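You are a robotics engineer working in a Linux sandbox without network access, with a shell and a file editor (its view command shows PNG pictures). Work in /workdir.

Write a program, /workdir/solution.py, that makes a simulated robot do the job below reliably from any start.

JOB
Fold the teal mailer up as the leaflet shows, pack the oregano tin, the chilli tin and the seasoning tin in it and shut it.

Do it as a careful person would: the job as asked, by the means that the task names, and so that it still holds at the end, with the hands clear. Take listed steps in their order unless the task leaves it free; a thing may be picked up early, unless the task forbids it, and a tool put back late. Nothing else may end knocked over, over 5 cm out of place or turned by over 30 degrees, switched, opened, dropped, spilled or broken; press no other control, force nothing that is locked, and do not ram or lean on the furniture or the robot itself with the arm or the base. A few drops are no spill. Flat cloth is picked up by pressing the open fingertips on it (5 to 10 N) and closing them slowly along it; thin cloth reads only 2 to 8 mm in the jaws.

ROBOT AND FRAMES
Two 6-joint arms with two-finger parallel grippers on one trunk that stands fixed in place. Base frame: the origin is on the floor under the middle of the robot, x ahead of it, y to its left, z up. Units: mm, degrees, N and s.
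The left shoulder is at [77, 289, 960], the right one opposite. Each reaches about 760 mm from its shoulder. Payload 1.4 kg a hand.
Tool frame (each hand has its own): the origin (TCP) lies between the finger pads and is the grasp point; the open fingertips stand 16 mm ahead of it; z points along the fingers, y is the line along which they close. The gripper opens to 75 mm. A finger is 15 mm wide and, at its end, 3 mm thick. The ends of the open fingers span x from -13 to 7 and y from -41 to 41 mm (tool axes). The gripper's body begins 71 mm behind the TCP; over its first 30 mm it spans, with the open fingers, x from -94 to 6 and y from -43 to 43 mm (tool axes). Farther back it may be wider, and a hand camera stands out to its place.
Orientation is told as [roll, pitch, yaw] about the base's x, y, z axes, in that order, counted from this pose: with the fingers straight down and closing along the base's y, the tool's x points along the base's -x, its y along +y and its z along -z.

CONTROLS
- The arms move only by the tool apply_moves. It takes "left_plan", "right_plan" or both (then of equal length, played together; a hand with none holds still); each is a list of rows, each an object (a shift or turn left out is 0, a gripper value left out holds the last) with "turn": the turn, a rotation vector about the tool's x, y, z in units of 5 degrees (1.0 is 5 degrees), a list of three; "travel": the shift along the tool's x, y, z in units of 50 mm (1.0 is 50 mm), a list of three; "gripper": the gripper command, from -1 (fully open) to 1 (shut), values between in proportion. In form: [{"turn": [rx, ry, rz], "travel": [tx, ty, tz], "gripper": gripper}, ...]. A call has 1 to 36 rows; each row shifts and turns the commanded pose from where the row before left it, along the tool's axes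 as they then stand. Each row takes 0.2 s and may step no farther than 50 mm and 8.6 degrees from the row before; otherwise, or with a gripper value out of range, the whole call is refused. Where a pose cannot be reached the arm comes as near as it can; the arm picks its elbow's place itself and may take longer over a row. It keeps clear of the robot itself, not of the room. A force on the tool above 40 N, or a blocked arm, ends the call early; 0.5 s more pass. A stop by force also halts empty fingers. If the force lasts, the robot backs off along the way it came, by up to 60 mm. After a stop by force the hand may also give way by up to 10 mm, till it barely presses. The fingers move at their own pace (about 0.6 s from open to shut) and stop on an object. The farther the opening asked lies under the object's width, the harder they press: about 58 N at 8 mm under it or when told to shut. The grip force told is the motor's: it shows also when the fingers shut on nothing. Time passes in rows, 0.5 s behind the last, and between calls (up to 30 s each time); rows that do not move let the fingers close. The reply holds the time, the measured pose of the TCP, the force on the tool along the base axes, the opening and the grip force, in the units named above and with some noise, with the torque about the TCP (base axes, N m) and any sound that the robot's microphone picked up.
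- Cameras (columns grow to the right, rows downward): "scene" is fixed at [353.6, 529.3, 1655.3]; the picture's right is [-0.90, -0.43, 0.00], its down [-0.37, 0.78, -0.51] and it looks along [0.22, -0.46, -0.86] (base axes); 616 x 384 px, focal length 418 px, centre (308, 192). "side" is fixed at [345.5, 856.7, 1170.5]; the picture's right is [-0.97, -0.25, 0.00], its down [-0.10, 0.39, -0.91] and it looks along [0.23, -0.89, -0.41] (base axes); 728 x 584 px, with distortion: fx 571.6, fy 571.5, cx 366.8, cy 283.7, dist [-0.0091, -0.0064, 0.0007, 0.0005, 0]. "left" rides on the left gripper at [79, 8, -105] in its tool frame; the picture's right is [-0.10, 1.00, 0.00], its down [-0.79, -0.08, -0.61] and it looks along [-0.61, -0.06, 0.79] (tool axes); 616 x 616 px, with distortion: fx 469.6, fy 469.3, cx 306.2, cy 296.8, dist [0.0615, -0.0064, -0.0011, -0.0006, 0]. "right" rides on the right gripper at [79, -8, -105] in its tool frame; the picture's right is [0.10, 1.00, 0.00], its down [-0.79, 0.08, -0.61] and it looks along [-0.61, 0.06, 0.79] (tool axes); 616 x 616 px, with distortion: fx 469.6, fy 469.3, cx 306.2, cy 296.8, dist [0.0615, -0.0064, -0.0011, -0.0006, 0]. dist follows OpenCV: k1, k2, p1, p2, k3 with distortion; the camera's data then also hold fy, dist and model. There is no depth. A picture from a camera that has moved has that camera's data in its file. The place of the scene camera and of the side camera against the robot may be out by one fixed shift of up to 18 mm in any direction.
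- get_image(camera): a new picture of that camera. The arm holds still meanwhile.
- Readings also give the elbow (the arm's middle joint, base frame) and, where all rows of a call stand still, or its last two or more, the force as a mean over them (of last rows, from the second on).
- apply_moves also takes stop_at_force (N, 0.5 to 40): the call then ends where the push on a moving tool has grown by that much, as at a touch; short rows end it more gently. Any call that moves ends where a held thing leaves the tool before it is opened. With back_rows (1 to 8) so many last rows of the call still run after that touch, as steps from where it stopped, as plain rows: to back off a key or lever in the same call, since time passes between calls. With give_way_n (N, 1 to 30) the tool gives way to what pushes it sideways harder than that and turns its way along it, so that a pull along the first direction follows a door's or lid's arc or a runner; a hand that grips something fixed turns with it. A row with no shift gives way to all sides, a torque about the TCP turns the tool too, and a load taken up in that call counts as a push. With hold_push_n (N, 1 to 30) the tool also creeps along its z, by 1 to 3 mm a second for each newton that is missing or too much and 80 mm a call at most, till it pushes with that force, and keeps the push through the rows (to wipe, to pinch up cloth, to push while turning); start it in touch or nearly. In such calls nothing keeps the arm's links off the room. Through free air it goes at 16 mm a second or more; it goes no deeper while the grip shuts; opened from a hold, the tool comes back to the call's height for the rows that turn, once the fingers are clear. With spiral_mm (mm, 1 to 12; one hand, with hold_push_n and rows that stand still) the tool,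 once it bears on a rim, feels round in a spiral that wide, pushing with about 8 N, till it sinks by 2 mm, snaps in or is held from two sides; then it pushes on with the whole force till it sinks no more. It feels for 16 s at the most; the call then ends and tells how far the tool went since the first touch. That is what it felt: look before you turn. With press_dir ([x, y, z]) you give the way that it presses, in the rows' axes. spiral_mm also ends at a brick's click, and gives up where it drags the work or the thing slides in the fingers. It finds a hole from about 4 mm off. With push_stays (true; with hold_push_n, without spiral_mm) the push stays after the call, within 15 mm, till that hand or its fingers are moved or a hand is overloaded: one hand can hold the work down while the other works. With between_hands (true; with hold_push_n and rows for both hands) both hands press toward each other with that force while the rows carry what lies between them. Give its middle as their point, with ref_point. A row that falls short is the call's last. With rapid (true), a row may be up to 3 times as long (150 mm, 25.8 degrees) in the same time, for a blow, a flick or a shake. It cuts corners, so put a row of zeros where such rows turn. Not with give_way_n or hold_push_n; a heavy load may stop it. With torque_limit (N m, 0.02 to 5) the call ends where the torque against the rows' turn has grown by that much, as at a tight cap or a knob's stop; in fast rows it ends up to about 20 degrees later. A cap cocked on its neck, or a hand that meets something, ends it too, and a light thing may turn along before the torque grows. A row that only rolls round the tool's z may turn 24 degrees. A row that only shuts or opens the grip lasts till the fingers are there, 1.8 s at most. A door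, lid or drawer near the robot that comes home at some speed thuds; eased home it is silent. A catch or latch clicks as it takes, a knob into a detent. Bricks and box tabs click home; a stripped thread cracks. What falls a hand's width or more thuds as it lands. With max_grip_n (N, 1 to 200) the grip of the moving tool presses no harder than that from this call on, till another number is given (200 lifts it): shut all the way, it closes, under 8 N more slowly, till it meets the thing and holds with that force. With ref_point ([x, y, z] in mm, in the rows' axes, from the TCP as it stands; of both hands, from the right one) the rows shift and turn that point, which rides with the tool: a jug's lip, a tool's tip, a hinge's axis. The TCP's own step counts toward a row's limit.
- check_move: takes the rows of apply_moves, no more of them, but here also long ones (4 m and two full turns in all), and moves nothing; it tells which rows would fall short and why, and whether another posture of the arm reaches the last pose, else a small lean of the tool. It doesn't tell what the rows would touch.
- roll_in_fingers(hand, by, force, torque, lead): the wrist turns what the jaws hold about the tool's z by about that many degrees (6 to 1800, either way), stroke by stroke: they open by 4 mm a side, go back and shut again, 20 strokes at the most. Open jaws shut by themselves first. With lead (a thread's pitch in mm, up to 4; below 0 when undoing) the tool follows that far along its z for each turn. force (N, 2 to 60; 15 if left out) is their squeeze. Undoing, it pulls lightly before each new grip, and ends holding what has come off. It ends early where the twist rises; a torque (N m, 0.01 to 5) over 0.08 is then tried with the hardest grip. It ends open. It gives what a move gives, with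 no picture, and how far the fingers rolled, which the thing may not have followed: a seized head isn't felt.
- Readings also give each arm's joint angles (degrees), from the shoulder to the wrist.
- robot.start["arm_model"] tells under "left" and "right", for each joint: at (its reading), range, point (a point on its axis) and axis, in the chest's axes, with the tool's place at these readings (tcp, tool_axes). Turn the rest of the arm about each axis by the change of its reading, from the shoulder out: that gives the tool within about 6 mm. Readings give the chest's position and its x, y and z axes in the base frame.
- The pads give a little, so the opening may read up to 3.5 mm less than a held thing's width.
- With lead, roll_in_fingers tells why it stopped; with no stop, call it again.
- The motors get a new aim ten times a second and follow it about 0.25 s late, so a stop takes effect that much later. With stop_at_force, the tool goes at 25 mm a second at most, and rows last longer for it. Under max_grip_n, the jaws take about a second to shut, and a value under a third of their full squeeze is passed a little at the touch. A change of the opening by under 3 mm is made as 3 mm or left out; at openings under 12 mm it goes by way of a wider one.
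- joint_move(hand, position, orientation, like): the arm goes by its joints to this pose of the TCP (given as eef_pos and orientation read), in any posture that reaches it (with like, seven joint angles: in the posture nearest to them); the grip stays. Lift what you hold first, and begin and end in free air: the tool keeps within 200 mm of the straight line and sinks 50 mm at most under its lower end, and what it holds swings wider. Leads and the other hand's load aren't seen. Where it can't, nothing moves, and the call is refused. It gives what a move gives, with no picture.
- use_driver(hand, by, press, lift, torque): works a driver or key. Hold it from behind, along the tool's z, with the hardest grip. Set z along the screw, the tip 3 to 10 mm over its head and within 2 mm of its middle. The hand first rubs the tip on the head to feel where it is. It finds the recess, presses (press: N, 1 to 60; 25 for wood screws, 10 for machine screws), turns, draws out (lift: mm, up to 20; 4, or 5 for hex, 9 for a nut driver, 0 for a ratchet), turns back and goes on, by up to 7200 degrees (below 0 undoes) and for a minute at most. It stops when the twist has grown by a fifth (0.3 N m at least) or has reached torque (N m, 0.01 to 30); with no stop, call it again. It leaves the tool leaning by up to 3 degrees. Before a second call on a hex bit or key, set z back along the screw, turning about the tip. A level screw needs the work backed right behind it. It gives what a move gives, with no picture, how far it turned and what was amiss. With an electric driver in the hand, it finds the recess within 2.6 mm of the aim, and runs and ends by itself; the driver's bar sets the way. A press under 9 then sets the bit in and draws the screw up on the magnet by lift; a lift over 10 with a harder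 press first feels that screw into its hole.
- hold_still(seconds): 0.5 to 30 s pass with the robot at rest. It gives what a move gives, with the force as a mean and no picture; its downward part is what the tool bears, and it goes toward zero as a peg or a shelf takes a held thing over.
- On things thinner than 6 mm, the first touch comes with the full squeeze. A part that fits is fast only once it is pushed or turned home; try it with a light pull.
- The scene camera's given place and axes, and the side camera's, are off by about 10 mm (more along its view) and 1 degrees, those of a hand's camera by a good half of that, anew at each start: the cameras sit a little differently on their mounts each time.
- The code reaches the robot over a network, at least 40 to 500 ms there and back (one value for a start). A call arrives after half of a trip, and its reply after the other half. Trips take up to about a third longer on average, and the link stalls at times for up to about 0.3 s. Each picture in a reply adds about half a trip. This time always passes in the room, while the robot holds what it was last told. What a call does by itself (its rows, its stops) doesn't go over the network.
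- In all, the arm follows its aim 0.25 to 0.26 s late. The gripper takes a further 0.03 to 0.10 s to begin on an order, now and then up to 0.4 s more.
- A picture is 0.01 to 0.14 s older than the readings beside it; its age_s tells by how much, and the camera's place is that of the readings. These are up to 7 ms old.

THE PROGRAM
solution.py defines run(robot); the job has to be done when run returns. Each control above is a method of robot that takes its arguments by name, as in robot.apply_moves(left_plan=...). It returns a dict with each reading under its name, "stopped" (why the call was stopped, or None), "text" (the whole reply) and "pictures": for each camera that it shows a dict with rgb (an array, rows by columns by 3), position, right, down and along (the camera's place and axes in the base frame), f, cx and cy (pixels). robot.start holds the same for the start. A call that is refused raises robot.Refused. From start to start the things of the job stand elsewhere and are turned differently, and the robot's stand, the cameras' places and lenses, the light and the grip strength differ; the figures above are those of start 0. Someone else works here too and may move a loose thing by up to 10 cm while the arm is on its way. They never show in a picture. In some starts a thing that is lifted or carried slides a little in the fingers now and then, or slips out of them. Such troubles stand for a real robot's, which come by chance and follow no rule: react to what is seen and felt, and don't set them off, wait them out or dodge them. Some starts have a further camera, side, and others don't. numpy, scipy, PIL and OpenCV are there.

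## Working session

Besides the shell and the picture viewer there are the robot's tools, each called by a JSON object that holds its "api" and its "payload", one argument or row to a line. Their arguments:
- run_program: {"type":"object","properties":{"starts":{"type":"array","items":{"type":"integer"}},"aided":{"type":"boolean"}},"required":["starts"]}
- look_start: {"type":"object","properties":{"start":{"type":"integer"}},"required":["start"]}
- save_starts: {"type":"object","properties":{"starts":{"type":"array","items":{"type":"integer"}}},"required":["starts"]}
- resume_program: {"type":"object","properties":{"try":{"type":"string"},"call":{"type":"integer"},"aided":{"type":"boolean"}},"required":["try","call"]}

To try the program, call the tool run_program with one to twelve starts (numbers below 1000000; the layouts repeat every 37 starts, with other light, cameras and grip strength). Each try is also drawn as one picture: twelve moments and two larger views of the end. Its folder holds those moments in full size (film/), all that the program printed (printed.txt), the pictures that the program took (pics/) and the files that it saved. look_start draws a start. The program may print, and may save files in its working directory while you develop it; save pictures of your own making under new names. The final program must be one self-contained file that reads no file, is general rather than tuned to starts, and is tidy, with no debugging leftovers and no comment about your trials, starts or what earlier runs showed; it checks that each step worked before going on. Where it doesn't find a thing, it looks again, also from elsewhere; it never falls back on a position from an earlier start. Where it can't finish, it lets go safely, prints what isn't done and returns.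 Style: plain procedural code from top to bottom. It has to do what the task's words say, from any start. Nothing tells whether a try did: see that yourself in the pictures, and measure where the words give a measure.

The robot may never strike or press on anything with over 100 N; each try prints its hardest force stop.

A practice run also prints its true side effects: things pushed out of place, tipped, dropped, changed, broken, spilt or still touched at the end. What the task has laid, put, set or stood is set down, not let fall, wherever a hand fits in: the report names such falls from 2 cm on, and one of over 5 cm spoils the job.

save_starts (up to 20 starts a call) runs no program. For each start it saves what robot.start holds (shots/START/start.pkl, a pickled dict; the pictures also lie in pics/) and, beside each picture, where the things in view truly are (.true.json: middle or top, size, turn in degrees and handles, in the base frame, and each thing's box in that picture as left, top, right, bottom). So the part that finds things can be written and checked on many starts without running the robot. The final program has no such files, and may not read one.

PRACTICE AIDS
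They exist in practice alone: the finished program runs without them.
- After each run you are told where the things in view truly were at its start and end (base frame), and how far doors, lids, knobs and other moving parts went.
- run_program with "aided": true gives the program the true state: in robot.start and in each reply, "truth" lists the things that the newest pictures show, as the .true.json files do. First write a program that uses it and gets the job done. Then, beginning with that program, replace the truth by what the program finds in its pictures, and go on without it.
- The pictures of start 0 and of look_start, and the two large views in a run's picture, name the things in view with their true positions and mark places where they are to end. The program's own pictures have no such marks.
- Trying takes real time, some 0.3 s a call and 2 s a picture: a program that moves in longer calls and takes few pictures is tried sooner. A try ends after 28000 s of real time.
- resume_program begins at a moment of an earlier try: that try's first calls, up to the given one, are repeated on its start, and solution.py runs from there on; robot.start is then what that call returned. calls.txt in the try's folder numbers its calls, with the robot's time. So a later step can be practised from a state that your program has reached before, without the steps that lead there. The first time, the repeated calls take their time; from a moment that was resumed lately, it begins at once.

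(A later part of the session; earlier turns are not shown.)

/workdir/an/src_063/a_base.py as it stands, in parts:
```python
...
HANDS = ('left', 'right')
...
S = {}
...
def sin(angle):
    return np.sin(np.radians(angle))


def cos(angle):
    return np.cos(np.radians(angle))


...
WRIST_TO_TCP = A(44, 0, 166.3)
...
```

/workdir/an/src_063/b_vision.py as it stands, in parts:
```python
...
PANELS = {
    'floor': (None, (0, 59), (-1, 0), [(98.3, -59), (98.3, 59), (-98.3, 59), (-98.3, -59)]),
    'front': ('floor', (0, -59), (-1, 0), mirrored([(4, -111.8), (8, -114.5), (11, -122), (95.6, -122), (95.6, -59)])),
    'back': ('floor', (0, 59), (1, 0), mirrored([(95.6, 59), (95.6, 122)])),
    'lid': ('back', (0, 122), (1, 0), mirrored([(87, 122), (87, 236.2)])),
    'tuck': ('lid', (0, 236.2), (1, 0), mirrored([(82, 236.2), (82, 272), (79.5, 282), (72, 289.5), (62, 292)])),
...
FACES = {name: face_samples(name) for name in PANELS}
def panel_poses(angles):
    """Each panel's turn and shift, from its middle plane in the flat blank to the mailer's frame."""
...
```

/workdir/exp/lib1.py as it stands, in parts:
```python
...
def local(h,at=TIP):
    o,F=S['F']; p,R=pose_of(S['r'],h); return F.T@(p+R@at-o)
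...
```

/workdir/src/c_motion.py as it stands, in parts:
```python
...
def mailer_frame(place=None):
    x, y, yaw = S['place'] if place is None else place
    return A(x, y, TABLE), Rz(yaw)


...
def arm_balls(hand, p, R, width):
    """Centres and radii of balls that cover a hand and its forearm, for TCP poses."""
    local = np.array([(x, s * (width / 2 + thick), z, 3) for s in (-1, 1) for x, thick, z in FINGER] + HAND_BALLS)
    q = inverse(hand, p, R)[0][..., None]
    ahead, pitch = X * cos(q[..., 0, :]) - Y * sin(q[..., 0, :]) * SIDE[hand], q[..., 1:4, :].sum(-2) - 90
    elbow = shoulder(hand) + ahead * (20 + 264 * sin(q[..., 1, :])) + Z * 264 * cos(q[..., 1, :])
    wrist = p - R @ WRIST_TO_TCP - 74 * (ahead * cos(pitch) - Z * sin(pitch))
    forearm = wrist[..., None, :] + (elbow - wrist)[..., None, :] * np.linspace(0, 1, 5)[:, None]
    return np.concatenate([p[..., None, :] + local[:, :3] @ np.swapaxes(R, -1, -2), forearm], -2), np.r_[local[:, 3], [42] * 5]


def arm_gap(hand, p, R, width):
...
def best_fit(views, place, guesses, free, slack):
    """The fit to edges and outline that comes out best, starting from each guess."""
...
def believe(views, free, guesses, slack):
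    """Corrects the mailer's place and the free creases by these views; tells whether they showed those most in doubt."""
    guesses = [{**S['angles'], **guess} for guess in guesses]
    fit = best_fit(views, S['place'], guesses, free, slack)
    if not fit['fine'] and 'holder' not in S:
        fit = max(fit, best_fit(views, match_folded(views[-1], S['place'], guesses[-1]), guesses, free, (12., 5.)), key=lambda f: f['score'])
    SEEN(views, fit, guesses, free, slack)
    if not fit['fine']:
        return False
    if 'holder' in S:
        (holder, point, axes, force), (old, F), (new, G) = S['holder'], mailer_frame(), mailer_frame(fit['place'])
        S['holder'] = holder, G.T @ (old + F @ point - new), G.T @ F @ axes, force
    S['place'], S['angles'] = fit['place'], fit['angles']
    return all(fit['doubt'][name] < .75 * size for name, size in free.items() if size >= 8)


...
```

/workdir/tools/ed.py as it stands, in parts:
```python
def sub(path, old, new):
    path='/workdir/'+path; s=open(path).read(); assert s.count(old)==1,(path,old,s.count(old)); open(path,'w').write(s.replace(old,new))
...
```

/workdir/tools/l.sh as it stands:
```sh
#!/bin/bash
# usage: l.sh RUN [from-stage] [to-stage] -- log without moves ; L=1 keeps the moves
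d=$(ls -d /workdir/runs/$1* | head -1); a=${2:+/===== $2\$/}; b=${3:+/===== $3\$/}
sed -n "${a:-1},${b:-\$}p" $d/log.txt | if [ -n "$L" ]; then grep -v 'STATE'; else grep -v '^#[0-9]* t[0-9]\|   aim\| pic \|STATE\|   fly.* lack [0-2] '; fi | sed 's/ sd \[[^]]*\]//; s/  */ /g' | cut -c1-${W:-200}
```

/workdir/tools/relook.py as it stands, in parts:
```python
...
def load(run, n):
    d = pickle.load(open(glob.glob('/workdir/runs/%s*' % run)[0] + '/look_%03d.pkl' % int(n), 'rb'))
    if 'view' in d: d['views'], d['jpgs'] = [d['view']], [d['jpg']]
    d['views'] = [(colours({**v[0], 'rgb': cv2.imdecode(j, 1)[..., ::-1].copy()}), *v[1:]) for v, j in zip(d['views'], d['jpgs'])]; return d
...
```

```bash
cd /workdir; cat src/b_vision.py
```

```text
# ---------------------------------------------------------------- the mailer and how it is seen

CARD = 2.9
TABLE = 740.

def mirrored(half):
    return half + [(-x, y) for x, y in reversed(half)]

# name: (parent, a point of the crease, crease axis, outline), in the flat blank's own frame
PANELS = {
    'floor': (None, (0, 59), (-1, 0), [(98.3, -59), (98.3, 59), (-98.3, 59), (-98.3, -59)]),
    'front': ('floor', (0, -59), (-1, 0), mirrored([(4, -111.8), (8, -114.5), (11, -122), (95.6, -122), (95.6, -59)])),
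    'back': ('floor', (0, 59), (1, 0), mirrored([(95.6, 59), (95.6, 122)])),
    'lid': ('back', (0, 122), (1, 0), mirrored([(87, 122), (87, 236.2)])),
    'tuck': ('lid', (0, 236.2), (1, 0), mirrored([(82, 236.2), (82, 272), (79.5, 282), (72, 289.5), (62, 292)])),
}
for _side, _s in (('R', 1), ('L', -1)):
    for _name, _parent, _x, _outline in (
            ('front ear', 'front', 95, [(95, -120), (125, -118), (150, -104), (150, -64), (148, -62), (95, -62)]),
            ('back ear', 'back', 95, [(95, 62), (148, 62), (150, 64), (150, 104), (125, 118), (95, 120)]),
            ('outer', 'floor', 98.3, [(98.3, -60.5), (161.4, -60.5), (161.4, 60.5), (98.3, 60.5)]),
            ('top', 'outer ' + _side, 161.4, [(161.4, -56.5), (168, -56.5), (168, 56.5), (161.4, 56.5)]),
            ('inner', 'top ' + _side, 168, [(168, -56.3), (229.5, -53.5), (229.5, 53.5), (168, 56.3)]),
            ('wing', 'lid', 87, [(87, 124), (100, 127.5), (110, 133), (120, 142), (130, 155), (140.5, 173),
                                 (140.5, 210.5), (87, 229)])):
        PANELS[_name + ' ' + _side] = (_parent, (_s * _x, 0), (0, -_s), [(_s * x, y) for x, y in _outline][::_s])
SLOTS = [[(x - 2.2, y - 12), (x - 2.2, y + 12), (x + 2.2, y + 12), (x + 2.2, y - 12)]
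         for x in (-91.7, 91.7) for y in (-31, 31)]


def edge_samples(name, spacing=5.):
    """Points along a panel's rim, their outward normals, and whether the rim is cut there or a crease."""
    creases = [(A(*v[1]), A(*v[2])) for k, v in PANELS.items() if v[0] and name in (k, v[0])]
    others = [np.float32(v[3]) for k, v in PANELS.items() if k == PANELS[name][0] or v[0] == name]
    points, normals, cut = [], [], []
    for loop in [PANELS[name][3]] + (SLOTS if name == 'floor' else []):
        for a, b in zip(np.array(loop, float), np.roll(np.array(loop, float), -1, 0)):
            count = max(1, int(np.linalg.norm(b - a) / spacing))
            normal = unit([b[1] - a[1], a[0] - b[0]])
            for k in range(count):
                p = a + (b - a) * (k + .5) / count
                points.append([*p, 0])
                normals.append([*normal, 0])
                cut.append(all(cv2.pointPolygonTest(o, tuple(p + .4 * normal), False) < 0 for o in others))
    return np.array(points), np.array(normals), np.array(cut)


def face_samples(name):
    """Points all over a panel."""
    outline = np.float32(PANELS[name][3])
    low, high = outline.min(0), outline.max(0)
    inner = [(x, y, 0) for x in np.arange(low[0] + 3, high[0], 7.) for y in np.arange(low[1] + 3, high[1], 7.)
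             if cv2.pointPolygonTest(outline, (float(x), float(y)), False) > 0]
    return np.r_[inner, EDGES[name][0]]


EDGES = {name: edge_samples(name) for name in PANELS}
FACES = {name: face_samples(name) for name in PANELS}


def panel_poses(angles):
    """Each panel's turn and shift, from its middle plane in the flat blank to the mailer's frame."""
    poses = {None: (np.eye(3), A(0, 0, CARD / 2))}
    for name, (parent, point, axis, _) in PANELS.items():
        R, t = poses[parent]
        fold = turn(A(*axis, 0) * angles.get(name, 0.))
        poses[name] = (R @ fold, t + R @ (A(*point, 0) - fold @ A(*point, 0)))
    del poses[None]
    return poses


def pixels(pic, P):
    """Pixels of points given in the camera's axes."""
    z = np.maximum(P[..., 2], 1.)
    x, y = P[..., 0] / z, P[..., 1] / z
    k1, k2, p1, p2, k3 = pic.get('dist', np.zeros(5))
    r2 = np.minimum(x * x + y * y, 2.)
    d = 1 + r2 * (k1 + r2 * (k2 + r2 * k3))
    u = x * d + 2 * p1 * x * y + p2 * (r2 + 2 * x * x)
    v = y * d + 2 * p2 * x * y + p1 * (r2 + 2 * y * y)
    return np.stack([pic['f'] * u + pic['cx'], pic.get('fy', pic['f']) * v + pic['cy']], -1)


def rays(pic, uv):
    """Directions of pixels in the camera's axes."""
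    K = np.array([[pic['f'], 0, pic['cx']], [0, pic.get('fy', pic['f']), pic['cy']], [0, 0, 1]])
    xy = cv2.undistortPoints(np.array(uv, float).reshape(-1, 1, 2), K, np.array(pic.get('dist', np.zeros(5)), float))
    return np.c_[xy.reshape(-1, 2), np.ones(len(xy))]


def camera_pose(pic):
    u, _, v = np.linalg.svd(np.array([pic['right'], pic['down'], pic['along']], float).T)
    return A(*pic['position']), u @ v


def colours(pic):
    """Adds to a picture how teal each pixel is, and masks of the card and of the robot's dark parts."""
    if 'teal' not in pic:
        rgb = cv2.GaussianBlur(np.array(pic['rgb'], np.float32), (0, 0), .7)
        r, g, b = rgb[..., 0], rgb[..., 1], rgb[..., 2]
        pic['teal'] = np.minimum(g, b * 1.15) - r
        pic['light'] = g
        pic['card'] = (pic['teal'] > .27 * g + 3) & (b < 1.45 * g)
        grey = (rgb.max(2) - rgb.min(2) < .3 * g + 8) & ~pic['card']
        dark = grey & (g < .6 * np.percentile(g, 85))
        pic['robot'] = cv2.morphologyEx(dark.astype(np.uint8), cv2.MORPH_OPEN, np.ones((7, 7), np.uint8))
    return pic


def first_hit(poses, eye, points):
    """For the rays from the eye through the points: how far along (1 is the point) they first meet card, and which panel."""
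    best, which = np.full(len(points), np.inf), np.full(len(points), -1)
    for index, (name, (R, t)) in enumerate(poses.items()):
        e, d = (eye - t) @ R, (points - eye) @ R
        s = (np.sign(e[2]) * CARD / 2 - e[2]) / np.where(abs(d[:, 2]) < 1e-9, 1e-9, d[:, 2])
        x, y = e[0] + s * d[:, 0], e[1] + s * d[:, 1]
        inside = np.zeros(len(points), bool)
        outline = PANELS[name][3]
        for (x0, y0), (x1, y1) in zip(outline, outline[1:] + outline[:1]):
            if y0 != y1:
                inside ^= ((y0 > y) != (y1 > y)) & (x < x0 + (y - y0) * (x1 - x0) / (y1 - y0))
        hit = inside & (s > 0) & (s < best)
        best[hit], which[hit] = s[hit], index
    return best, which


def visible_edges(pic, eye, axes, angles):
    """Rim points of the faces that the camera sees, and where they and their outward normals fall in the picture."""
    poses = panel_poses(angles)
    local, index, world, out, cut, facing = [], [], [], [], [], []
    for k, (name, (R, t)) in enumerate(poses.items()):
        p, n, c = EDGES[name]
        side = np.sign((eye - t) @ R[:, 2])
        p = p + A(0, 0, side * CARD / 2)
        w = p @ R.T + t
        local.append(p), index.append(np.full(len(p), k)), world.append(w), out.append(n @ R.T), cut.append(c)
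        facing.append(abs((eye - w) @ R[:, 2]) / np.linalg.norm(eye - w, axis=1))
    local, index, world, out, cut, facing = map(np.concatenate, (local, index, world, out, cut, facing))
    along = np.cross(out, np.array([R[:, 2] for R, _ in poses.values()])[index])
    C = (world - eye) @ axes
    uv = pixels(pic, C)
    tangent = pixels(pic, C + along @ axes) - uv
    normal = tangent[:, ::-1] * (1, -1) / np.maximum(np.linalg.norm(tangent, axis=1, keepdims=True), 1e-6)
    normal *= np.sign(((pixels(pic, C + out @ axes) - uv) * normal).sum(1))[:, None]
    h, w = pic['rgb'].shape[:2]
    keep = (C[:, 2] > 30) & (facing > .12) & (uv > 4).all(1) & (uv < (w - 5, h - 5)).all(1)
    keep &= (abs(C[:, :2]) < 1.1 * C[:, 2:]).all(1) & (np.linalg.norm(tangent, axis=1) > .2 * pic['f'] / C[:, 2])
    local, index, world, out, cut, uv, normal, C = (a[keep] for a in (local, index, world, out, cut, uv, normal, C))
    shift = (np.c_[normal, np.zeros(len(uv))] * C[:, 2:] / pic['f']) @ axes.T
    seen = (first_hit(poses, eye, world - 1.5 * shift)[1] == index) & (first_hit(poses, eye, world + 3 * shift)[0] > .97)
    behind = first_hit(poses, eye, world + (3 + 1.2 * CARD * pic['f'] / C[:, 2:]) * shift)[1] >= 0
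    rim = ((eye - world) * out).sum(1) / np.linalg.norm(eye - world, axis=1) * CARD * pic['f'] / C[:, 2]
    use = seen & np.where(cut, ~behind | (rim > 1.), ~behind & (rim < 0))
    return {'local': local[use], 'index': index[use], 'uv': uv[use], 'normal': normal[use]}


def find_edges(pic, edges, reach):
    """For each rim point, how far along its normal the teal ends in the picture, and whether that was seen."""
    s = np.arange(-reach - 3, reach + 3.1, .5)
    at = edges['uv'][:, None] + s[None, :, None] * edges['normal'][:, None]
    take = lambda key, order: map_coordinates(pic[key], [at[..., 1], at[..., 0]], order=order, mode='nearest')
    teal, light, robot = take('teal', 1), take('light', 1), take('robot', 0)
    drop = teal[:, 4:-8] - teal[:, 8:-4]
    inner, level = teal[:, 1:-11], light[:, 1:-11]
    outer = np.minimum(teal[:, 9:-3], teal[:, 11:-1])
    good = (inner > .22 * level + 2) & (outer < .6 * inner) & (robot[:, 12:] == 0) & (robot[:, :-12] == 0) & (robot[:, 9:-3] == 0)
    score = np.where(good, np.minimum(drop / np.maximum(inner, 1), .6) + .001 * drop, 0) * np.exp(-.5 * (s[6:-6] / reach) ** 2)
    k = score.argmax(1)
    rows = np.arange(len(k))
    found = score[rows, k] > .15
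    window = np.clip(k[:, None] + 6 + np.arange(-5, 6), 0, len(s) - 1)
    profile = np.clip(teal[rows[:, None], window] / np.maximum(inner[rows, k], 1)[:, None], 0, 1)
    profile = np.minimum.accumulate(profile, axis=1)
    floor = profile[:, -1:]
    width = ((profile - floor) / np.maximum(1 - floor, .2)).sum(1)
    hidden = robot[:, len(s) // 2 - 6:len(s) // 2 + 7].any(1)
    return s[k + 6] + (width - 5.5) * .5, found, hidden


def fit_mailer(views, place, angles, free={}, slack=(8., 3.), reaches=(20, 12, 7, 4, 3)):
    """Fits the mailer's place, its free creases and a small error of each camera to the card's edges in the views.

    A view is a picture with the camera's place, its axes and how far they may be off.  free and slack tell how far
    each crease and the mailer's place and turn may be off.
    """
    names = list(free)
    shared = 3 + len(names)
    sigma = np.r_[slack[0], slack[0], slack[1], [free[n] for n in names], np.repeat([s for v in views for s in v[3]], 3)]

    def folded(x):
        return {**angles, **{n: angles.get(n, 0.) + d for n, d in zip(names, x[3:])}}

    def camera(x, k):
        own, F = x[shared + 6 * k:][:6], Rz(place[2] + x[2])
        return F.T @ (views[k][1] + own[:3] - A(*(place[:2] + x[:2]), TABLE)), F.T @ turn(own[3:]) @ views[k][2]

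    def project(x, edges):
        poses = list(panel_poses(folded(x)).values())
        turns, shifts = np.array([p[0] for p in poses]), np.array([p[1] for p in poses])
        along = []
        for k, e in enumerate(edges):
            eye, axes = camera(x, k)
            points = np.einsum('nij,nj->ni', turns[e['index']], e['local']) + shifts[e['index']]
            along.append((pixels(views[k][0], (points - eye) @ axes) * e['normal']).sum(1))
        return np.concatenate(along)

    x = np.zeros(len(sigma))
    for reach in reaches:
        edges = [visible_edges(colours(v[0]), *camera(x, k), folded(x)) for k, v in enumerate(views)]
        offset, found, hidden = map(np.concatenate, zip(*[find_edges(v[0], e, reach) for v, e in zip(views, edges)]))
        base = project(x, edges)
        J = np.array([(project(x + .02 * d, edges) - base) / .02 for d in np.eye(len(x))]).T
        step = np.zeros(len(x))
        for scale in (.5, .35, .25, .2, .2):
            weight = found / (1 + ((offset - J @ step) / (scale * reach)) ** 2) ** 2 / (1.5 + .15 * reach) ** 2
            H = J.T @ (J * weight[:, None]) + np.diag(sigma ** -2.)
            step = np.linalg.solve(H, J.T @ (weight * offset) - x / sigma ** 2)
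        x = x + step
    good = found & (abs(offset - J @ step) < 1.5)
    seen = good | ~hidden
    index = np.concatenate([e['index'] for e in edges])
    cov = np.linalg.inv(H)
    doubt = np.sqrt(np.diag(cov))
    return {'place': place + x[:3], 'angles': folded(x), 'cov': cov, 'place doubt': doubt[:3], 'doubt': dict(zip(names, doubt[3:])),
            'cameras': [(v[1] + x[shared + 6 * k:][:3], turn(x[shared + 6 * k + 3:][:3]) @ v[2]) for k, v in enumerate(views)],
            'good': int(good.sum()), 'seen': int(seen.sum()), 'score': good.sum() - .7 * (seen & ~good).sum(),
            'counts': {n: (int(good[index == k].sum()), int(seen[index == k].sum())) for k, n in enumerate(PANELS)}}


def mismatch(views, place, angles):
    """How many blocks of 8 by 8 pixels are teal where the mailer would not be, or not teal where it would."""
    F, count = Rz(place[2]), 0
    outlines = [PANELS[name][3] @ R.T[:2] + t for name, (R, t) in panel_poses(angles).items()]
    corners, ends = np.concatenate(outlines) @ F.T + A(*place[:2], TABLE), np.cumsum([len(outline) for outline in outlines])
    for pic, eye, axes, _ in views:
        shape = np.zeros(pic['card'][4::8, 4::8].shape, np.uint8)
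        for uv in np.split(pixels(pic, np.maximum((corners - eye) @ axes, (-999, -999, 20))), ends[:-1]):
            cv2.fillPoly(shape, [np.int32(2 * uv - 8)], 1, shift=4)
        count += ((shape != pic['card'][4::8, 4::8]) & (pic['robot'][4::8, 4::8] == 0)).sum()
    return count


def strain(angles, guess, free):
    """How unlikely angles are beside a guess."""
    return sum(((angles.get(name, 0) - guess.get(name, 0)) / size) ** 2 for name, size in free.items())


def match_outline(views, place, guess, free):
    """Bends the free creases step by step till the mailer's outline best covers the teal."""
    best = guess
    for step in (1, 1, 1, .5, .5):
        for name, size in free.items():
            best = min(({**best, name: best.get(name, 0) + way * step * size} for way in (0, -1, 1)),
                       key=lambda angles: mismatch(views, place, angles) + 6 * strain(angles, guess, free))
    return best


def top_view(pic, eye, axes, layer, centre, half, cell, height, fill=0.):
    """A layer of the picture laid out on a level plane: rows run along y, columns along x."""
    steps = np.arange(-half, half + cell / 2, cell)
    x, y = np.meshgrid(centre[0] + steps, centre[1] + steps)
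    C = (np.stack([x, y, np.full_like(x, height)], -1) - eye) @ axes
    uv = np.where((abs(C[..., :2]) < 1.1 * C[..., 2:]).all(-1)[..., None], pixels(pic, C), -9).astype(np.float32)
    return cv2.remap(np.float32(layer), uv[..., 0], uv[..., 1], cv2.INTER_LINEAR, borderValue=fill)


def match_blank(views, centre, reach, yaws, cell=5.):
    """The place and turn at which the flat blank's outline best covers the teal in the views."""
    half = int(320 / cell)
    evidence = 0
    for pic, eye, axes, _ in views:
        rgb = np.float32(colours(pic)['rgb'])
        layer = pic['card'] * 1. - (rgb[..., 0] > rgb[..., 2] * 1.08 + 3) - .15 * (~pic['card'] & (pic['robot'] == 0))
        evidence = evidence + top_view(pic, eye, axes, layer, centre, (half + int(reach / cell)) * cell, cell, TABLE + CARD)
    best = (-np.inf,)
    for yaw in yaws:
        shape = np.zeros((2 * half + 1,) * 2, np.uint8)
        for _, _, _, outline in PANELS.values():
            cv2.fillPoly(shape, [np.int32(np.round((np.array(outline) @ Rz(yaw)[:2, :2].T / cell + half) * 16))], 1, shift=4)
        ring = cv2.dilate(shape, np.ones((11, 11), np.uint8)) - shape
        score = cv2.matchTemplate(evidence, np.float32(shape), cv2.TM_CCORR) - cv2.matchTemplate(np.maximum(evidence, -.3), np.float32(ring), cv2.TM_CCORR)
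        row, col = np.unravel_index(score.argmax(), score.shape)
        best = max(best, (score.max() / shape.sum(), centre[0] + (col - int(reach / cell)) * cell, centre[1] + (row - int(reach / cell)) * cell, yaw))
    return best



def match_folded(view, place, angles):
    """The place within a hand's width or two of this one at which most of the partly folded mailer falls on teal."""
    pic, eye, axes, _ = view
    places = place + np.stack(np.meshgrid(*[np.arange(-140, 141, 10.)] * 2, np.arange(-42, 43, 7.)), -1).reshape(-1, 3)
    rim = card_points(angles, 6)
    points = np.dstack([placed(places, rim), np.tile(TABLE + rim[:, 2], (len(places), 1))])
    uv = pixels(pic, (points - eye) @ axes)
    layer = np.maximum(cv2.dilate(np.uint8(pic['card']), np.ones((9, 9), np.uint8)), .6 * pic['robot'])
    return places[map_coordinates(layer, [uv[..., 1], uv[..., 0]], order=0, cval=.5).mean(1).argmax()]


# name: (hue, its spread, saturation)
TINS = {'oregano tin': (125, 36, .4), 'chilli tin': (356, 19, .4), 'seasoning tin': (27, 17, .75)}


def match_tin(view, name, centre, reach):
    """Where a disc of a tin's size and colour stands out best from what lies round it, and by how much."""
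    pic, eye, axes, _ = view
    hue, saturation, value = cv2.split(cv2.cvtColor(cv2.GaussianBlur(np.float32(pic['rgb']), (0, 0), .8), cv2.COLOR_RGB2HSV))
    own, spread, full = TINS[name]
    layer = np.clip((spread - abs(wrap(hue - own))) / 6, 0, 1) * np.clip(saturation / full, 0, 1) * np.clip(value / 25 - 1, 0, 1)
    grown = 17 / (eye[2] - TABLE - 21)
    for cell, half, band in ((3., reach, 13), (1., 16, 5)):
        steps = np.dstack(np.meshgrid(*[np.arange(-66, 66.1, cell)] * 2))
        out = np.min([np.linalg.norm(steps - more * (centre - eye[:2]), axis=-1) - 23.3 * (1 + more) for more in np.linspace(0, grown, 6)], 0)
        inside, ring = (out < 0) & (out > -band), (out > 0) & (out < band)
        evidence = top_view(pic, eye, axes, layer, centre, half + 66, cell, TABLE + 4)
        score = cv2.matchTemplate(evidence, np.float32(inside / inside.sum() - ring / ring.sum()), cv2.TM_CCORR)
        centre = centre + A(*np.unravel_index(score.argmax(), score.shape)[::-1]) * cell - half
    return centre, score.max()
```

```bash
cd /workdir; cat tools/fits.py; ls runs/064_start15* | grep fit_ | tail -12; W=220 tools/l.sh 064_start15 262 300 | tail -30
```

```text
import sys,glob,cv2,numpy as np
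d=glob.glob('/workdir/runs/%s*'%sys.argv[1])[0]; fs=[f for n in sys.argv[2:] for f in sorted(glob.glob('%s/fit_%03d_*.jpg'%(d,int(n))))]
ims=[cv2.resize(cv2.imread(f)[:500],(440,357),interpolation=cv2.INTER_AREA) for f in fs]
while len(ims)>3 and len(ims)%(2 if len(ims)==4 else 3): ims.append(0*ims[0])
k=2 if len(ims)==4 else 3
cv2.imwrite('/workdir/view/a.png',np.vstack([np.hstack(ims[i:i+k]) for i in range(0,len(ims),k)]))
fit_276_0.jpg
fit_276_1.jpg
fit_278_0.jpg
fit_278_1.jpg
fit_285_0.jpg
fit_285_1.jpg
fit_287_0.jpg
fit_287_1.jpg
fit_289_0.jpg
fit_289_1.jpg
fit_291_0.jpg
fit_291_1.jpg
```

```bash
cd /workdir; python3 tools/fits.py 064_start15 272 285 289; cat tools/l.sh; grep -n "look" runs/064_start15/log.txt | tail -14 | cut -c1-260
```

```text
#!/bin/bash
# usage: l.sh RUN [from-stage] [to-stage] -- log without moves ; L=1 keeps the moves
d=$(ls -d /workdir/runs/$1* | head -1); a=${2:+/===== $2\$/}; b=${3:+/===== $3\$/}
sed -n "${a:-1},${b:-\$}p" $d/log.txt | if [ -n "$L" ]; then grep -v 'STATE'; else grep -v '^#[0-9]* t[0-9]\|   aim\| pic \|STATE\|   fly.* lack [0-2] '; fi | sed 's/ sd \[[^]]*\]//; s/  */ /g' | cut -c1-${W:-200}
262:#216 look 209/286 m586 [-3.2 -1.3  0.2] sd [1.2 1.1 0.2] back=70(0.9) lid=-16(1.7) front ear R=92(1.1) back ear R=-25(4.8) | M[430 157 742] y-74 t0 back=71 beL=-10 beR~-10 feL=-13 feR=93 front=90 lid=-18
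270:#224 look 268/358 m406 [ 4.2  0.1 -0.1] sd [1.1 0.9 0.2] back=69(0.5) lid=-15(0.8) | M[417 155 742] y-96 t0 back=71 beL=-10 beR~-10 feL=-13 feR=93 front=89 lid=-18
297:#243 look 268/327 m405 [-1.2 -0.9  0.2] sd [1.2 1.  0.2] back=67(0.7) lid=-15(1.4) front ear R=93(1.0) back ear R=84(0.6) | M[416 154 742] y-95 t0 back=70 beL=-10 beR~84 feL=-13 feR=93 front=90 lid=-18
308:#251 look 298/380 m393 [-0.5  1.5  0.1] sd [1.1 0.9 0.2] back=67(0.5) lid=-14(0.8) | M[372 117 742] y-95 t0 back=70 beL=-10 beR=84 feL=-13 feR=93 front=89 lid=-18
326:#265 look 279/335 m378 [ 0.5 -1.8  0.2] sd [1.1 0.9 0.2] back=67(0.7) lid=-13(1.2) outer R=31(0.9) top R=3(4.1) inner R=3(4.2) front ear R=92(0.9) | M[370 119 742] y-95 t0 back=70 beL=-10 beR=84 feL=-13 feR=93 front=90 lid~-18 outR~33
333:#272 look 173/329 m427 [ 0.3 -0.9 -0.2] sd [1.1 0.9 0.2] back=82(0.6) lid=-11(1.0) | M[369 118 742] y-95 t0 back=84 beL=-10 beR~84 feL=-13 feR~93 front=90 lid=-13 outR~33
335:#274 look 173/367 m427 [ 2.9 -1.4  0.1] sd [1.1 1.1 0.2] back=83(0.5) lid=-11(1.0) | M[369 118 742] y-95 t0 back=84 beL=-10 beR~84 feL=-13 feR=93 front=90 lid=-13 outR~33
337:#276 look 242/472 m439 [ 4.3 -1.6 -0.6] sd [1.  1.1 0.2] back=85(0.8) lid=-15(1.7) | M[369 118 742] y-95 t0 back=84 beL=-10 beR=84 feL=-13 feR=93 front=90 lid=-13 outR~33
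339:#278 look 255/415 m300 [-0.1 -0.  -0.6] sd [1.2 1.1 0.2] back=83(0.5) lid=-12(0.8) | M[369 118 742] y-95 t0 back=84 beL=-10 beR~84 feL=-13 feR=93 front=90 lid=-13 outR~33
346:#285 look 163/326 m462 [ 0.6 -0.8  0.2] sd [1.1 0.9 0.2] back=84(0.7) lid=3(1.0) | M[369 118 742] y-95 t0 back=86 beL=-10 beR~84 feL=-13 feR~93 front=90 outR~33
348:#287 look 161/352 m473 [ 3.2 -0.4 -0.1] sd [1.  1.1 0.2] back=93(1.9) lid=-11(3.0) | M[369 118 742] y-95 t0 back=86 beL=-10 beR~84 feL=-13 feR=93 front=90 outR~33
350:#289 look 244/465 m464 [ 4.1  0.1 -0.3] sd [1.1 1.2 0.2] back=89(0.8) lid=-4(1.3) | M[369 118 742] y-95 t0 back=86 beL=-10 beR~84 feL=-13 feR=93 front=90 outR~33
352:#291 look 201/370 m360 [ 2.9  0.7 -0.4] sd [1.2 1.2 0.2] back=94(1.9) lid=-13(2.9) | M[369 118 742] y-95 t0 back=86 beL=-10 beR~84 feL=-13 feR=93 front=90 outR~33
353:FAILED sideR GiveUp('the mailer does not look as it should')
```

View /workdir/view/a.png

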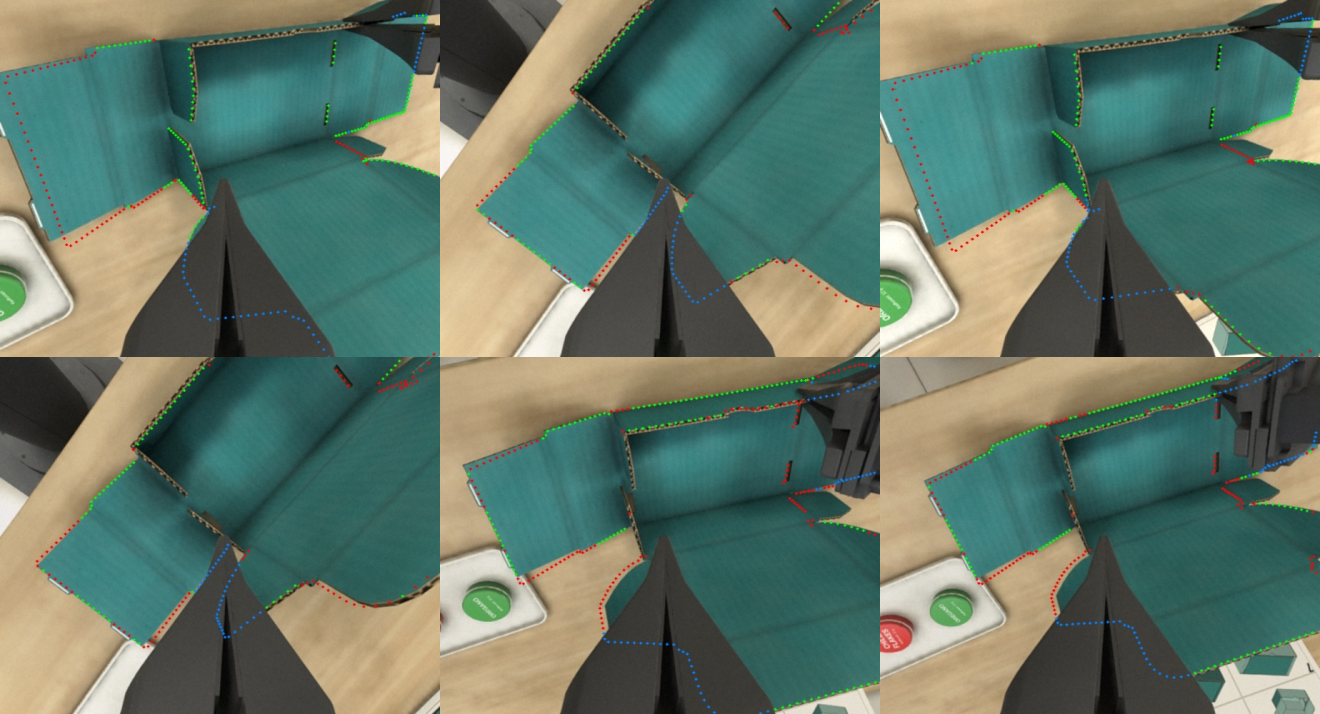

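```bash
cd /workdir; cat tools/relook.py; cat tools/ed.py; cat tools/env.py; cat tools/mk.sh; cat tools/plan.py
```

```text
"""usage: relook.py RUN n [name=value ...] -- replays a saved look offline with the present code"""
import sys, glob, pickle, os
exec(open('/workdir/tools/env.py').read())
def load(run, n):
    d = pickle.load(open(glob.glob('/workdir/runs/%s*' % run)[0] + '/look_%03d.pkl' % int(n), 'rb'))
    if 'view' in d: d['views'], d['jpgs'] = [d['view']], [d['jpg']]
    d['views'] = [(colours({**v[0], 'rgb': cv2.imdecode(j, 1)[..., ::-1].copy()}), *v[1:]) for v, j in zip(d['views'], d['jpgs'])]; return d
if sys.argv[0].endswith('relook.py'):
    d = load(*sys.argv[1:3]); guesses, free, slack = d['more']
    over = {a.split('=')[0]: float(a.split('=')[1]) for a in sys.argv[3:]}
    guesses = [{**g, **over} for g in guesses]
    print({k: round(v) for k, v in d['truth'].items() if abs(v) > 1}); print(list(free))
    for g in guesses:
        fit = best_fit(d['views'], d['place'], [g], free, slack)
        print([round(g.get(n, 0)) for n in free], '->', [round(fit['angles'][n]) for n in free], fit['good'], fit['seen'], fit['mismatch'], round(fit['score']))
    fit = best_fit(d['views'], d['place'], guesses, free, slack)
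    cv2.imwrite('/workdir/view/a.png', np.hstack([overlay(v, fit, k) for k, v in enumerate(d['views'])]))
def sub(path, old, new):
    path='/workdir/'+path; s=open(path).read(); assert s.count(old)==1,(path,old,s.count(old)); open(path,'w').write(s.replace(old,new))
def cut(path, start, end, new):
    path='/workdir/'+path; s=open(path).read(); i=s.index(start); j=s.index(end,i) if end else len(s); open(path,'w').write(s[:i]+new+s[j:])
import runpy,os,numpy as np
os.makedirs('/tmp/mock',exist_ok=True); os.chdir('/tmp/mock')
G=runpy.run_path('/workdir/solution.py'); G=G['run'].__globals__
globals().update(G)
#!/bin/bash
cd /workdir; cat src/[a-w]_*.py src/x_debug.py exp/all.py $1 > solution.py; python3 -m py_compile solution.py
"""usage: plan.py START... -- fast kinematic run of the stages after the layout, printing where make_way goes"""
import sys,pickle,collections,inspect as _i,io
from multiprocessing import Pool
exec(open('/workdir/tools/env.py').read().replace('globals().update(G)',''))
globals().update({k:v for k,v in G.items() if not k.startswith('__')})
from scipy.spatial.transform import Rotation as Rot
rooms=pickle.load(open('/workdir/an/rooms.pkl','rb')); L=pickle.load(open('/workdir/an/layouts.pkl','rb'))
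def body(p,R):
    P=p+HAND_POINTS@R.T; return np.maximum(P[:,0]-168,800-P[:,2]).min()/2
def one(s):
    out=[]; st=pickle.load(open(f'/workdir/shots/{s}/start.pkl','rb')); T=L[s]; cur=['']
    class Robot:
        class Refused(Exception): pass
        def __init__(self): self.start=st; self.pose={h:reading(h,st) for h in HANDS}; self.w={h:75. for h in HANDS}; self.n=0; self.tins={n:np.array(T[n]['centre'][:2]) for n in TINS}; self.held=None
        def reply(self):
            r={'stopped':None,'text':'','time':0,'pictures':{}}
            for h,(p,R) in self.pose.items():
                r[h+'_eef_pos']=p.tolist(); r[h+'_orientation']=Rot.from_matrix(R@np.diag([-1.,1,-1])).as_euler('xyz',degrees=True).tolist(); r[h+'_force']=[0,0,0]; r[h+'_width']=self.w[h]
            return r
        def apply_moves(self,left_plan=None,right_plan=None,**k):
            self.n+=1; fs=[]; f=sys._getframe()
            while f: fs.append(f.f_code.co_name); f=f.f_back
            for h,plan in (('left',left_plan),('right',right_plan)):
                if not plan: continue
                p,R=self.pose[h]; worst=(99,)
                for i,row in enumerate(plan):
                    t=np.array(row['travel'])*50; v=np.array(row['turn'])*5; assert np.linalg.norm(t)<=50 and np.linalg.norm(v)<=8.6
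                    p=p+R@t; R=R@turn(v); q,m=inverse(h,p,R); worst=min(worst,(round(float(min(m,body(p,R)))),'body' if body(p,R)<m else q.round().tolist()),key=lambda a:a[0])
                    if 'gripper' in row:
                        self.w[h]=(1-row['gripper'])*37.5
                        if self.w[h]<1 and 'grip_wall' in fs and S['angles'].get('outer '+h[0].upper(),0)>80: self.w[h]=9
                if worst[0]<0: out.append('   !! %s %s %s'%(h,worst,'<'.join(n for n in fs[1:6] if n not in('move','sweep'))))
                self.pose[h]=(p,R)
            p,R=true_pose('right',*self.pose['right']); pad=p+R@PAD
            for n,c in self.tins.items():
                if self.held==n or (np.linalg.norm(pad[:2]-c)<8 and pad[2]<770 and 'pack' in fs):
                    self.held=n if self.w['right']<50 else None
                    if self.held: self.w['right']=45; self.tins[n]=pad[:2]
            return dict(self.reply(),text='click'*('roll_side' in fs))
        def hold_still(self,seconds): return self.reply()
    r=Robot(); begin(r); S['error']={h:ERROR_MEAN*0 for h in HANDS}; cnt=collections.Counter()
    def look(hand,free={},guesses=({},),slack=0):
        fs=[]; f=sys._getframe()
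        while f: fs.append(f.f_code.co_name); f=f.f_back
        A_=S['angles']
        for n in free: A_.setdefault(n,0.)
        if 'prise' in fs: cnt['p']+=1; A_.update({'lid':5*cnt['p']-5.})
        elif 'tip_back' in fs: A_['floor']=10
        elif 'make_way' in fs: pass
        elif 'watch_lid' in fs: A_.update(guesses[-1])
        elif 'shut_lid' in fs and 'tuck_in' not in fs and 'look_lid' not in fs: A_.update(guesses[-1])
        elif 'build_side' in fs:
            if any(n.startswith('outer') for n in guesses[-1]): A_.update(guesses[0] if len(guesses)==4 else guesses[-1])
            if 'back' in guesses[-1]: A_['back']=86
        return True
    def spot_tin(view,name,near,reach): S['tins'][name]=r.tins[name].copy(); return True
    def log(*a):
        if a[0] in('make_way','grasp') or (a[0]=='   fly' and float(a[4][5:])>2): out.append(' '.join(map(str,a)))
    nop=lambda *a,**k:None
    G.update(believe=look,snap=nop,spot_tin=spot_tin,LOG=log,show=nop,save_state=nop,truth_line=lambda:'',follow_holder=lambda:S.update(rest=reading(S['holder'][0])),given=lambda p:np.zeros(3),
             swing=lambda hand,path,most:braced(hand,path))
    edge,taken,tall=rooms[s]; set_room(taken,tall); S.update(edge=edge,tins={n:c.copy() for n,c in r.tins.items()})
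    m=T['teal mailer']; S['place']=A(*m['centre'][:2],m['yaw']); sc=fitness(PLACES,wall_plans()); S['place']=PLACES[np.argmax(np.minimum(sc,24)-.015*apart(PLACES,S['place']))]
    out.append('#### %d edge %d start %s'%(s,edge,S['place'])); park('left',SHUT); park('right',SHUT)
    for name,step in stage_list()[2:]:
        out.append('= '+name)
        try: step()
        except GiveUp as e: out.append('FAILED %r'%e); break
    return '\n'.join(out)+'\ncalls %d'%r.n
if __name__=='__main__':
    with Pool(min(2,len(sys.argv)-1)) as p:
        for t in p.map(one,list(map(int,sys.argv[1:]))): print(t)
```

```bash
cd /workdir; rm -rf an/src_064; cp -r src an/src_064; cat > /tmp/e1.py <<'EOF'
exec(open('/workdir/tools/ed.py').read())
sub('src/c_motion.py', """    if not fit['fine'] and 'holder' not in S:
        fit = max(""", """    if not fit['fine']:
        fit = best_fit(views, S['place'], [fit['angles']], {**dict.fromkeys(list(PANELS)[1:], 3.), **free}, slack)
    if not fit['fine'] and 'holder' not in S:
        fit = max(""")
EOF
python3 /tmp/e1.py; tools/mk.sh exp/full.py; cat > /tmp/t1.py <<'EOF'
import sys,time
sys.argv=['x']
exec(open('/workdir/tools/relook.py').read())
for n in (272,274,276,285,287,289,291):
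    d=load('064_start15',n); guesses,free,slack=d['more']; t=time.time()
    f0=best_fit(d['views'],d['place'],guesses,free,slack)
    fit=best_fit(d['views'],d['place'],[f0['angles']],{**dict.fromkeys(list(PANELS)[1:],3.),**free},slack)
    print(n,f0['good'],f0['seen'],'->',fit['good'],fit['seen'],fit['mismatch'],(fit['place']-d['place']).round(1),{k:round(v) for k,v in fit['angles'].items()},'%.1f'%(time.time()-t))
print({k: round(v) for k, v in d['truth'].items() if abs(v) > 1})
EOF
python3 /tmp/t1.py
```

```text
272 172 329 -> 260 326 329 [-1.1  1.3 -0.2] {'back': 83, 'lid': -12, 'tuck': -1, 'back ear L': -35, 'back ear R': 83, 'floor': 0, 'front': 91, 'front ear L': -6, 'front ear R': 92, 'outer R': 25, 'top R': 0, 'inner R': 3, 'wing R': 0, 'outer L': 0, 'top L': 0, 'inner L': 0, 'wing L': -1} 1.3
274 174 368 -> 261 370 364 [-0.7  0.6 -0.2] {'back': 83, 'lid': -12, 'tuck': -3, 'back ear L': -36, 'back ear R': 84, 'floor': 0, 'front': 89, 'front ear L': -6, 'front ear R': 92, 'outer R': 23, 'top R': 4, 'inner R': 2, 'wing R': -1, 'outer L': 0, 'top L': 0, 'inner L': 0, 'wing L': 0} 1.8
276 246 473 -> 390 462 392 [ 0.5 -0.8 -0.5] {'back': 84, 'lid': -14, 'tuck': -2, 'back ear L': -35, 'back ear R': 84, 'floor': 0, 'front': 89, 'front ear L': -6, 'front ear R': 92, 'outer R': 23, 'top R': 3, 'inner R': 3, 'wing R': 0, 'outer L': -1, 'top L': 0, 'inner L': 0, 'wing L': 1} 1.8
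285 165 326 -> 253 325 336 [-0.9  1.   0.3] {'back': 85, 'lid': 2, 'tuck': -3, 'back ear L': -35, 'back ear R': 84, 'floor': 0, 'front': 91, 'front ear L': -6, 'front ear R': 92, 'outer R': 25, 'top R': 2, 'inner R': 1, 'wing R': 0, 'outer L': 0, 'top L': 0, 'inner L': 0, 'wing L': -1} 1.9
287 158 352 -> 231 349 382 [-0.6  1.   0.3] {'back': 90, 'lid': -7, 'tuck': -1, 'back ear L': -35, 'back ear R': 84, 'floor': 0, 'front': 89, 'front ear L': -6, 'front ear R': 92, 'outer R': 24, 'top R': 2, 'inner R': 2, 'wing R': -1, 'outer L': 0, 'top L': 0, 'inner L': 0, 'wing L': -2} 1.9
289 239 465 -> 386 439 399 [ 1.1 -0.3  0.1] {'back': 86, 'lid': -2, 'tuck': 0, 'back ear L': -35, 'back ear R': 84, 'floor': 0, 'front': 89, 'front ear L': -9, 'front ear R': 92, 'outer R': 23, 'top R': 3, 'inner R': 3, 'wing R': -1, 'outer L': -4, 'top L': 0, 'inner L': 0, 'wing L': 0} 2.1
291 203 371 -> 295 377 349 [ 1.5 -0.8 -0.3] {'back': 94, 'lid': -12, 'tuck': -3, 'back ear L': -35, 'back ear R': 84, 'floor': 0, 'front': 89, 'front ear L': -6, 'front ear R': 92, 'outer R': 26, 'top R': 2, 'inner R': 1, 'wing R': 0, 'outer L': -1, 'top L': 0, 'inner L': 0, 'wing L': 0} 1.9
{'front': 90, 'feR': 93, 'feL': -13, 'outR': 33, 'topR': 1, 'inR': 1, 'back': 86, 'beR': 84, 'beL': -10, 'tuck': -1, 'wR': 2}
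```

```bash
cd /workdir; cat > /tmp/e2.py <<'EOF'
exec(open('/workdir/tools/ed.py').read())
sub('src/c_motion.py', """    wrist = p - R @ WRIST_TO_TCP - 74 * (ahead * cos(pitch) - Z * sin(pitch))
    forearm = wrist[..., None, :] + (elbow - wrist)[..., None, :] * np.linspace(0, 1, 5)[:, None]
    return np.concatenate([p[..., None, :] + local[:, :3] @ np.swapaxes(R, -1, -2), forearm], -2), np.r_[local[:, 3], [42] * 5]
""", """    wrist = p - R @ WRIST_TO_TCP
    motor = np.linspace(wrist, wrist + 64 * (ahead * sin(pitch) + Z * cos(pitch)), 3, axis=-2)[..., 1:, :]
    forearm = np.linspace(wrist - 74 * (ahead * cos(pitch) - Z * sin(pitch)), elbow, 5, axis=-2)
    return np.concatenate([p[..., None, :] + local[:, :3] @ np.swapaxes(R, -1, -2), forearm, motor], -2), np.r_[local[:, 3], [42] * 5, 33, 33]
""")
sub('src/c_motion.py', "Centres and radii of balls that cover a hand and its forearm, for TCP poses.", "Centres and radii of balls that cover a hand, its forearm and the motor that stands out from its wrist, for TCP poses.")
EOF
python3 /tmp/e2.py; tools/mk.sh exp/full.py; cat > /tmp/t2.py <<'EOF'
import sys,pickle,re
exec(open('/workdir/tools/env.py').read())
for run in (10,11,13,14,15,16,17,19,20):
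    d='/workdir/runs/064_start%d/'%run; f=open(d+'trace.pkl','rb'); st=[(int(n),s) for s,n in re.findall(r'OK (\w+) #(\d+)',open(d+'log.txt').read())]+[(9999,'end')]
    out={}
    while 1:
        try: k,s=pickle.load(f)
        except EOFError: break
        if 'place' not in s or k<st[1][0]: continue
        o,F=mailer_frame(s['place']); card=cKDTree(np.concatenate([FACES[n]@t.T+sh for n,(t,sh) in panel_poses(s['angles']).items()]))
        for h in HANDS:
            b,r=arm_balls(h,*s['aim'][h],20); g=(card.query((b-o)@F)[0]-r)[-2:].min()
            stage=next(x for n,x in st if n>=k)
            if g<8: out.setdefault(stage+h[0],[]).append('%d:%.0f'%(k,g))
    print(run,{k:' '.join(v[:9]) for k,v in out.items()})
EOF
python3 /tmp/t2.py
```

```text
10 {'backl': '114:1 115:-18 116:-25 117:-20 118:-22 119:-26 120:-28 121:-24 122:-22', 'endr': '433:-11 434:-5 435:1 436:7 437:-1 452:-9 453:-3 454:4 475:-7'}
11 {'backl': '109:4 110:-5 111:-22 112:-31 113:-6 114:-5 115:-7 116:-10 117:-6', 'packr': '431:4 432:5 461:6 462:-1 463:-0'}
13 {'backl': '153:4 154:-5 155:-23 156:-29 157:-6 158:-7 159:-8 160:-12 161:-9', 'packr': '497:3 498:5'}
14 {'backl': '114:1 115:-18 116:-26 117:-16 118:-18 119:-20 120:-23 121:-20 122:-18', 'packr': '434:2 435:6 436:2 437:-6 438:-5 470:-9 471:-8 472:-13 473:-13'}
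15 {'backl': '120:2 121:-17 122:-29 123:-11 124:-13 125:-15 126:-16 127:-11 128:-9'}
16 {'backl': '124:2 125:-7 126:-27 127:-27 128:-5 129:-7 130:-10 131:-11 132:-8', 'earsLl': '348:4 349:4', 'sideLl': '415:6 416:7 419:8 422:8', 'packr': '458:-11 459:-6 460:-13 461:-17 462:-17 479:7 480:7 494:-16 495:-9'}
17 {'backl': '113:7 114:-2 115:-22 116:-30 117:-9 118:-11 119:-13 120:-14 121:-11', 'packr': '446:-7 447:-10 448:-12 449:-20 450:-19 469:6 470:6 486:-16 487:-10'}
19 {'backl': '126:-1 127:-21 128:-28 129:-16 130:-18 131:-21 132:-22 133:-19 134:-17', 'sideLl': '404:6 405:5 406:2 407:4 408:8 409:8 410:5 411:8 412:8', 'packr': '444:-4 445:-4 446:-5 447:-12 448:-11 480:-13 481:-11 482:-11 483:-19'}
20 {'backl': '121:7 122:-3 123:-23 124:-28 125:-15 126:-17 127:-21 128:-21 129:-18', 'packr': '440:1 441:3 475:6 476:5 477:-4 478:-2'}
```

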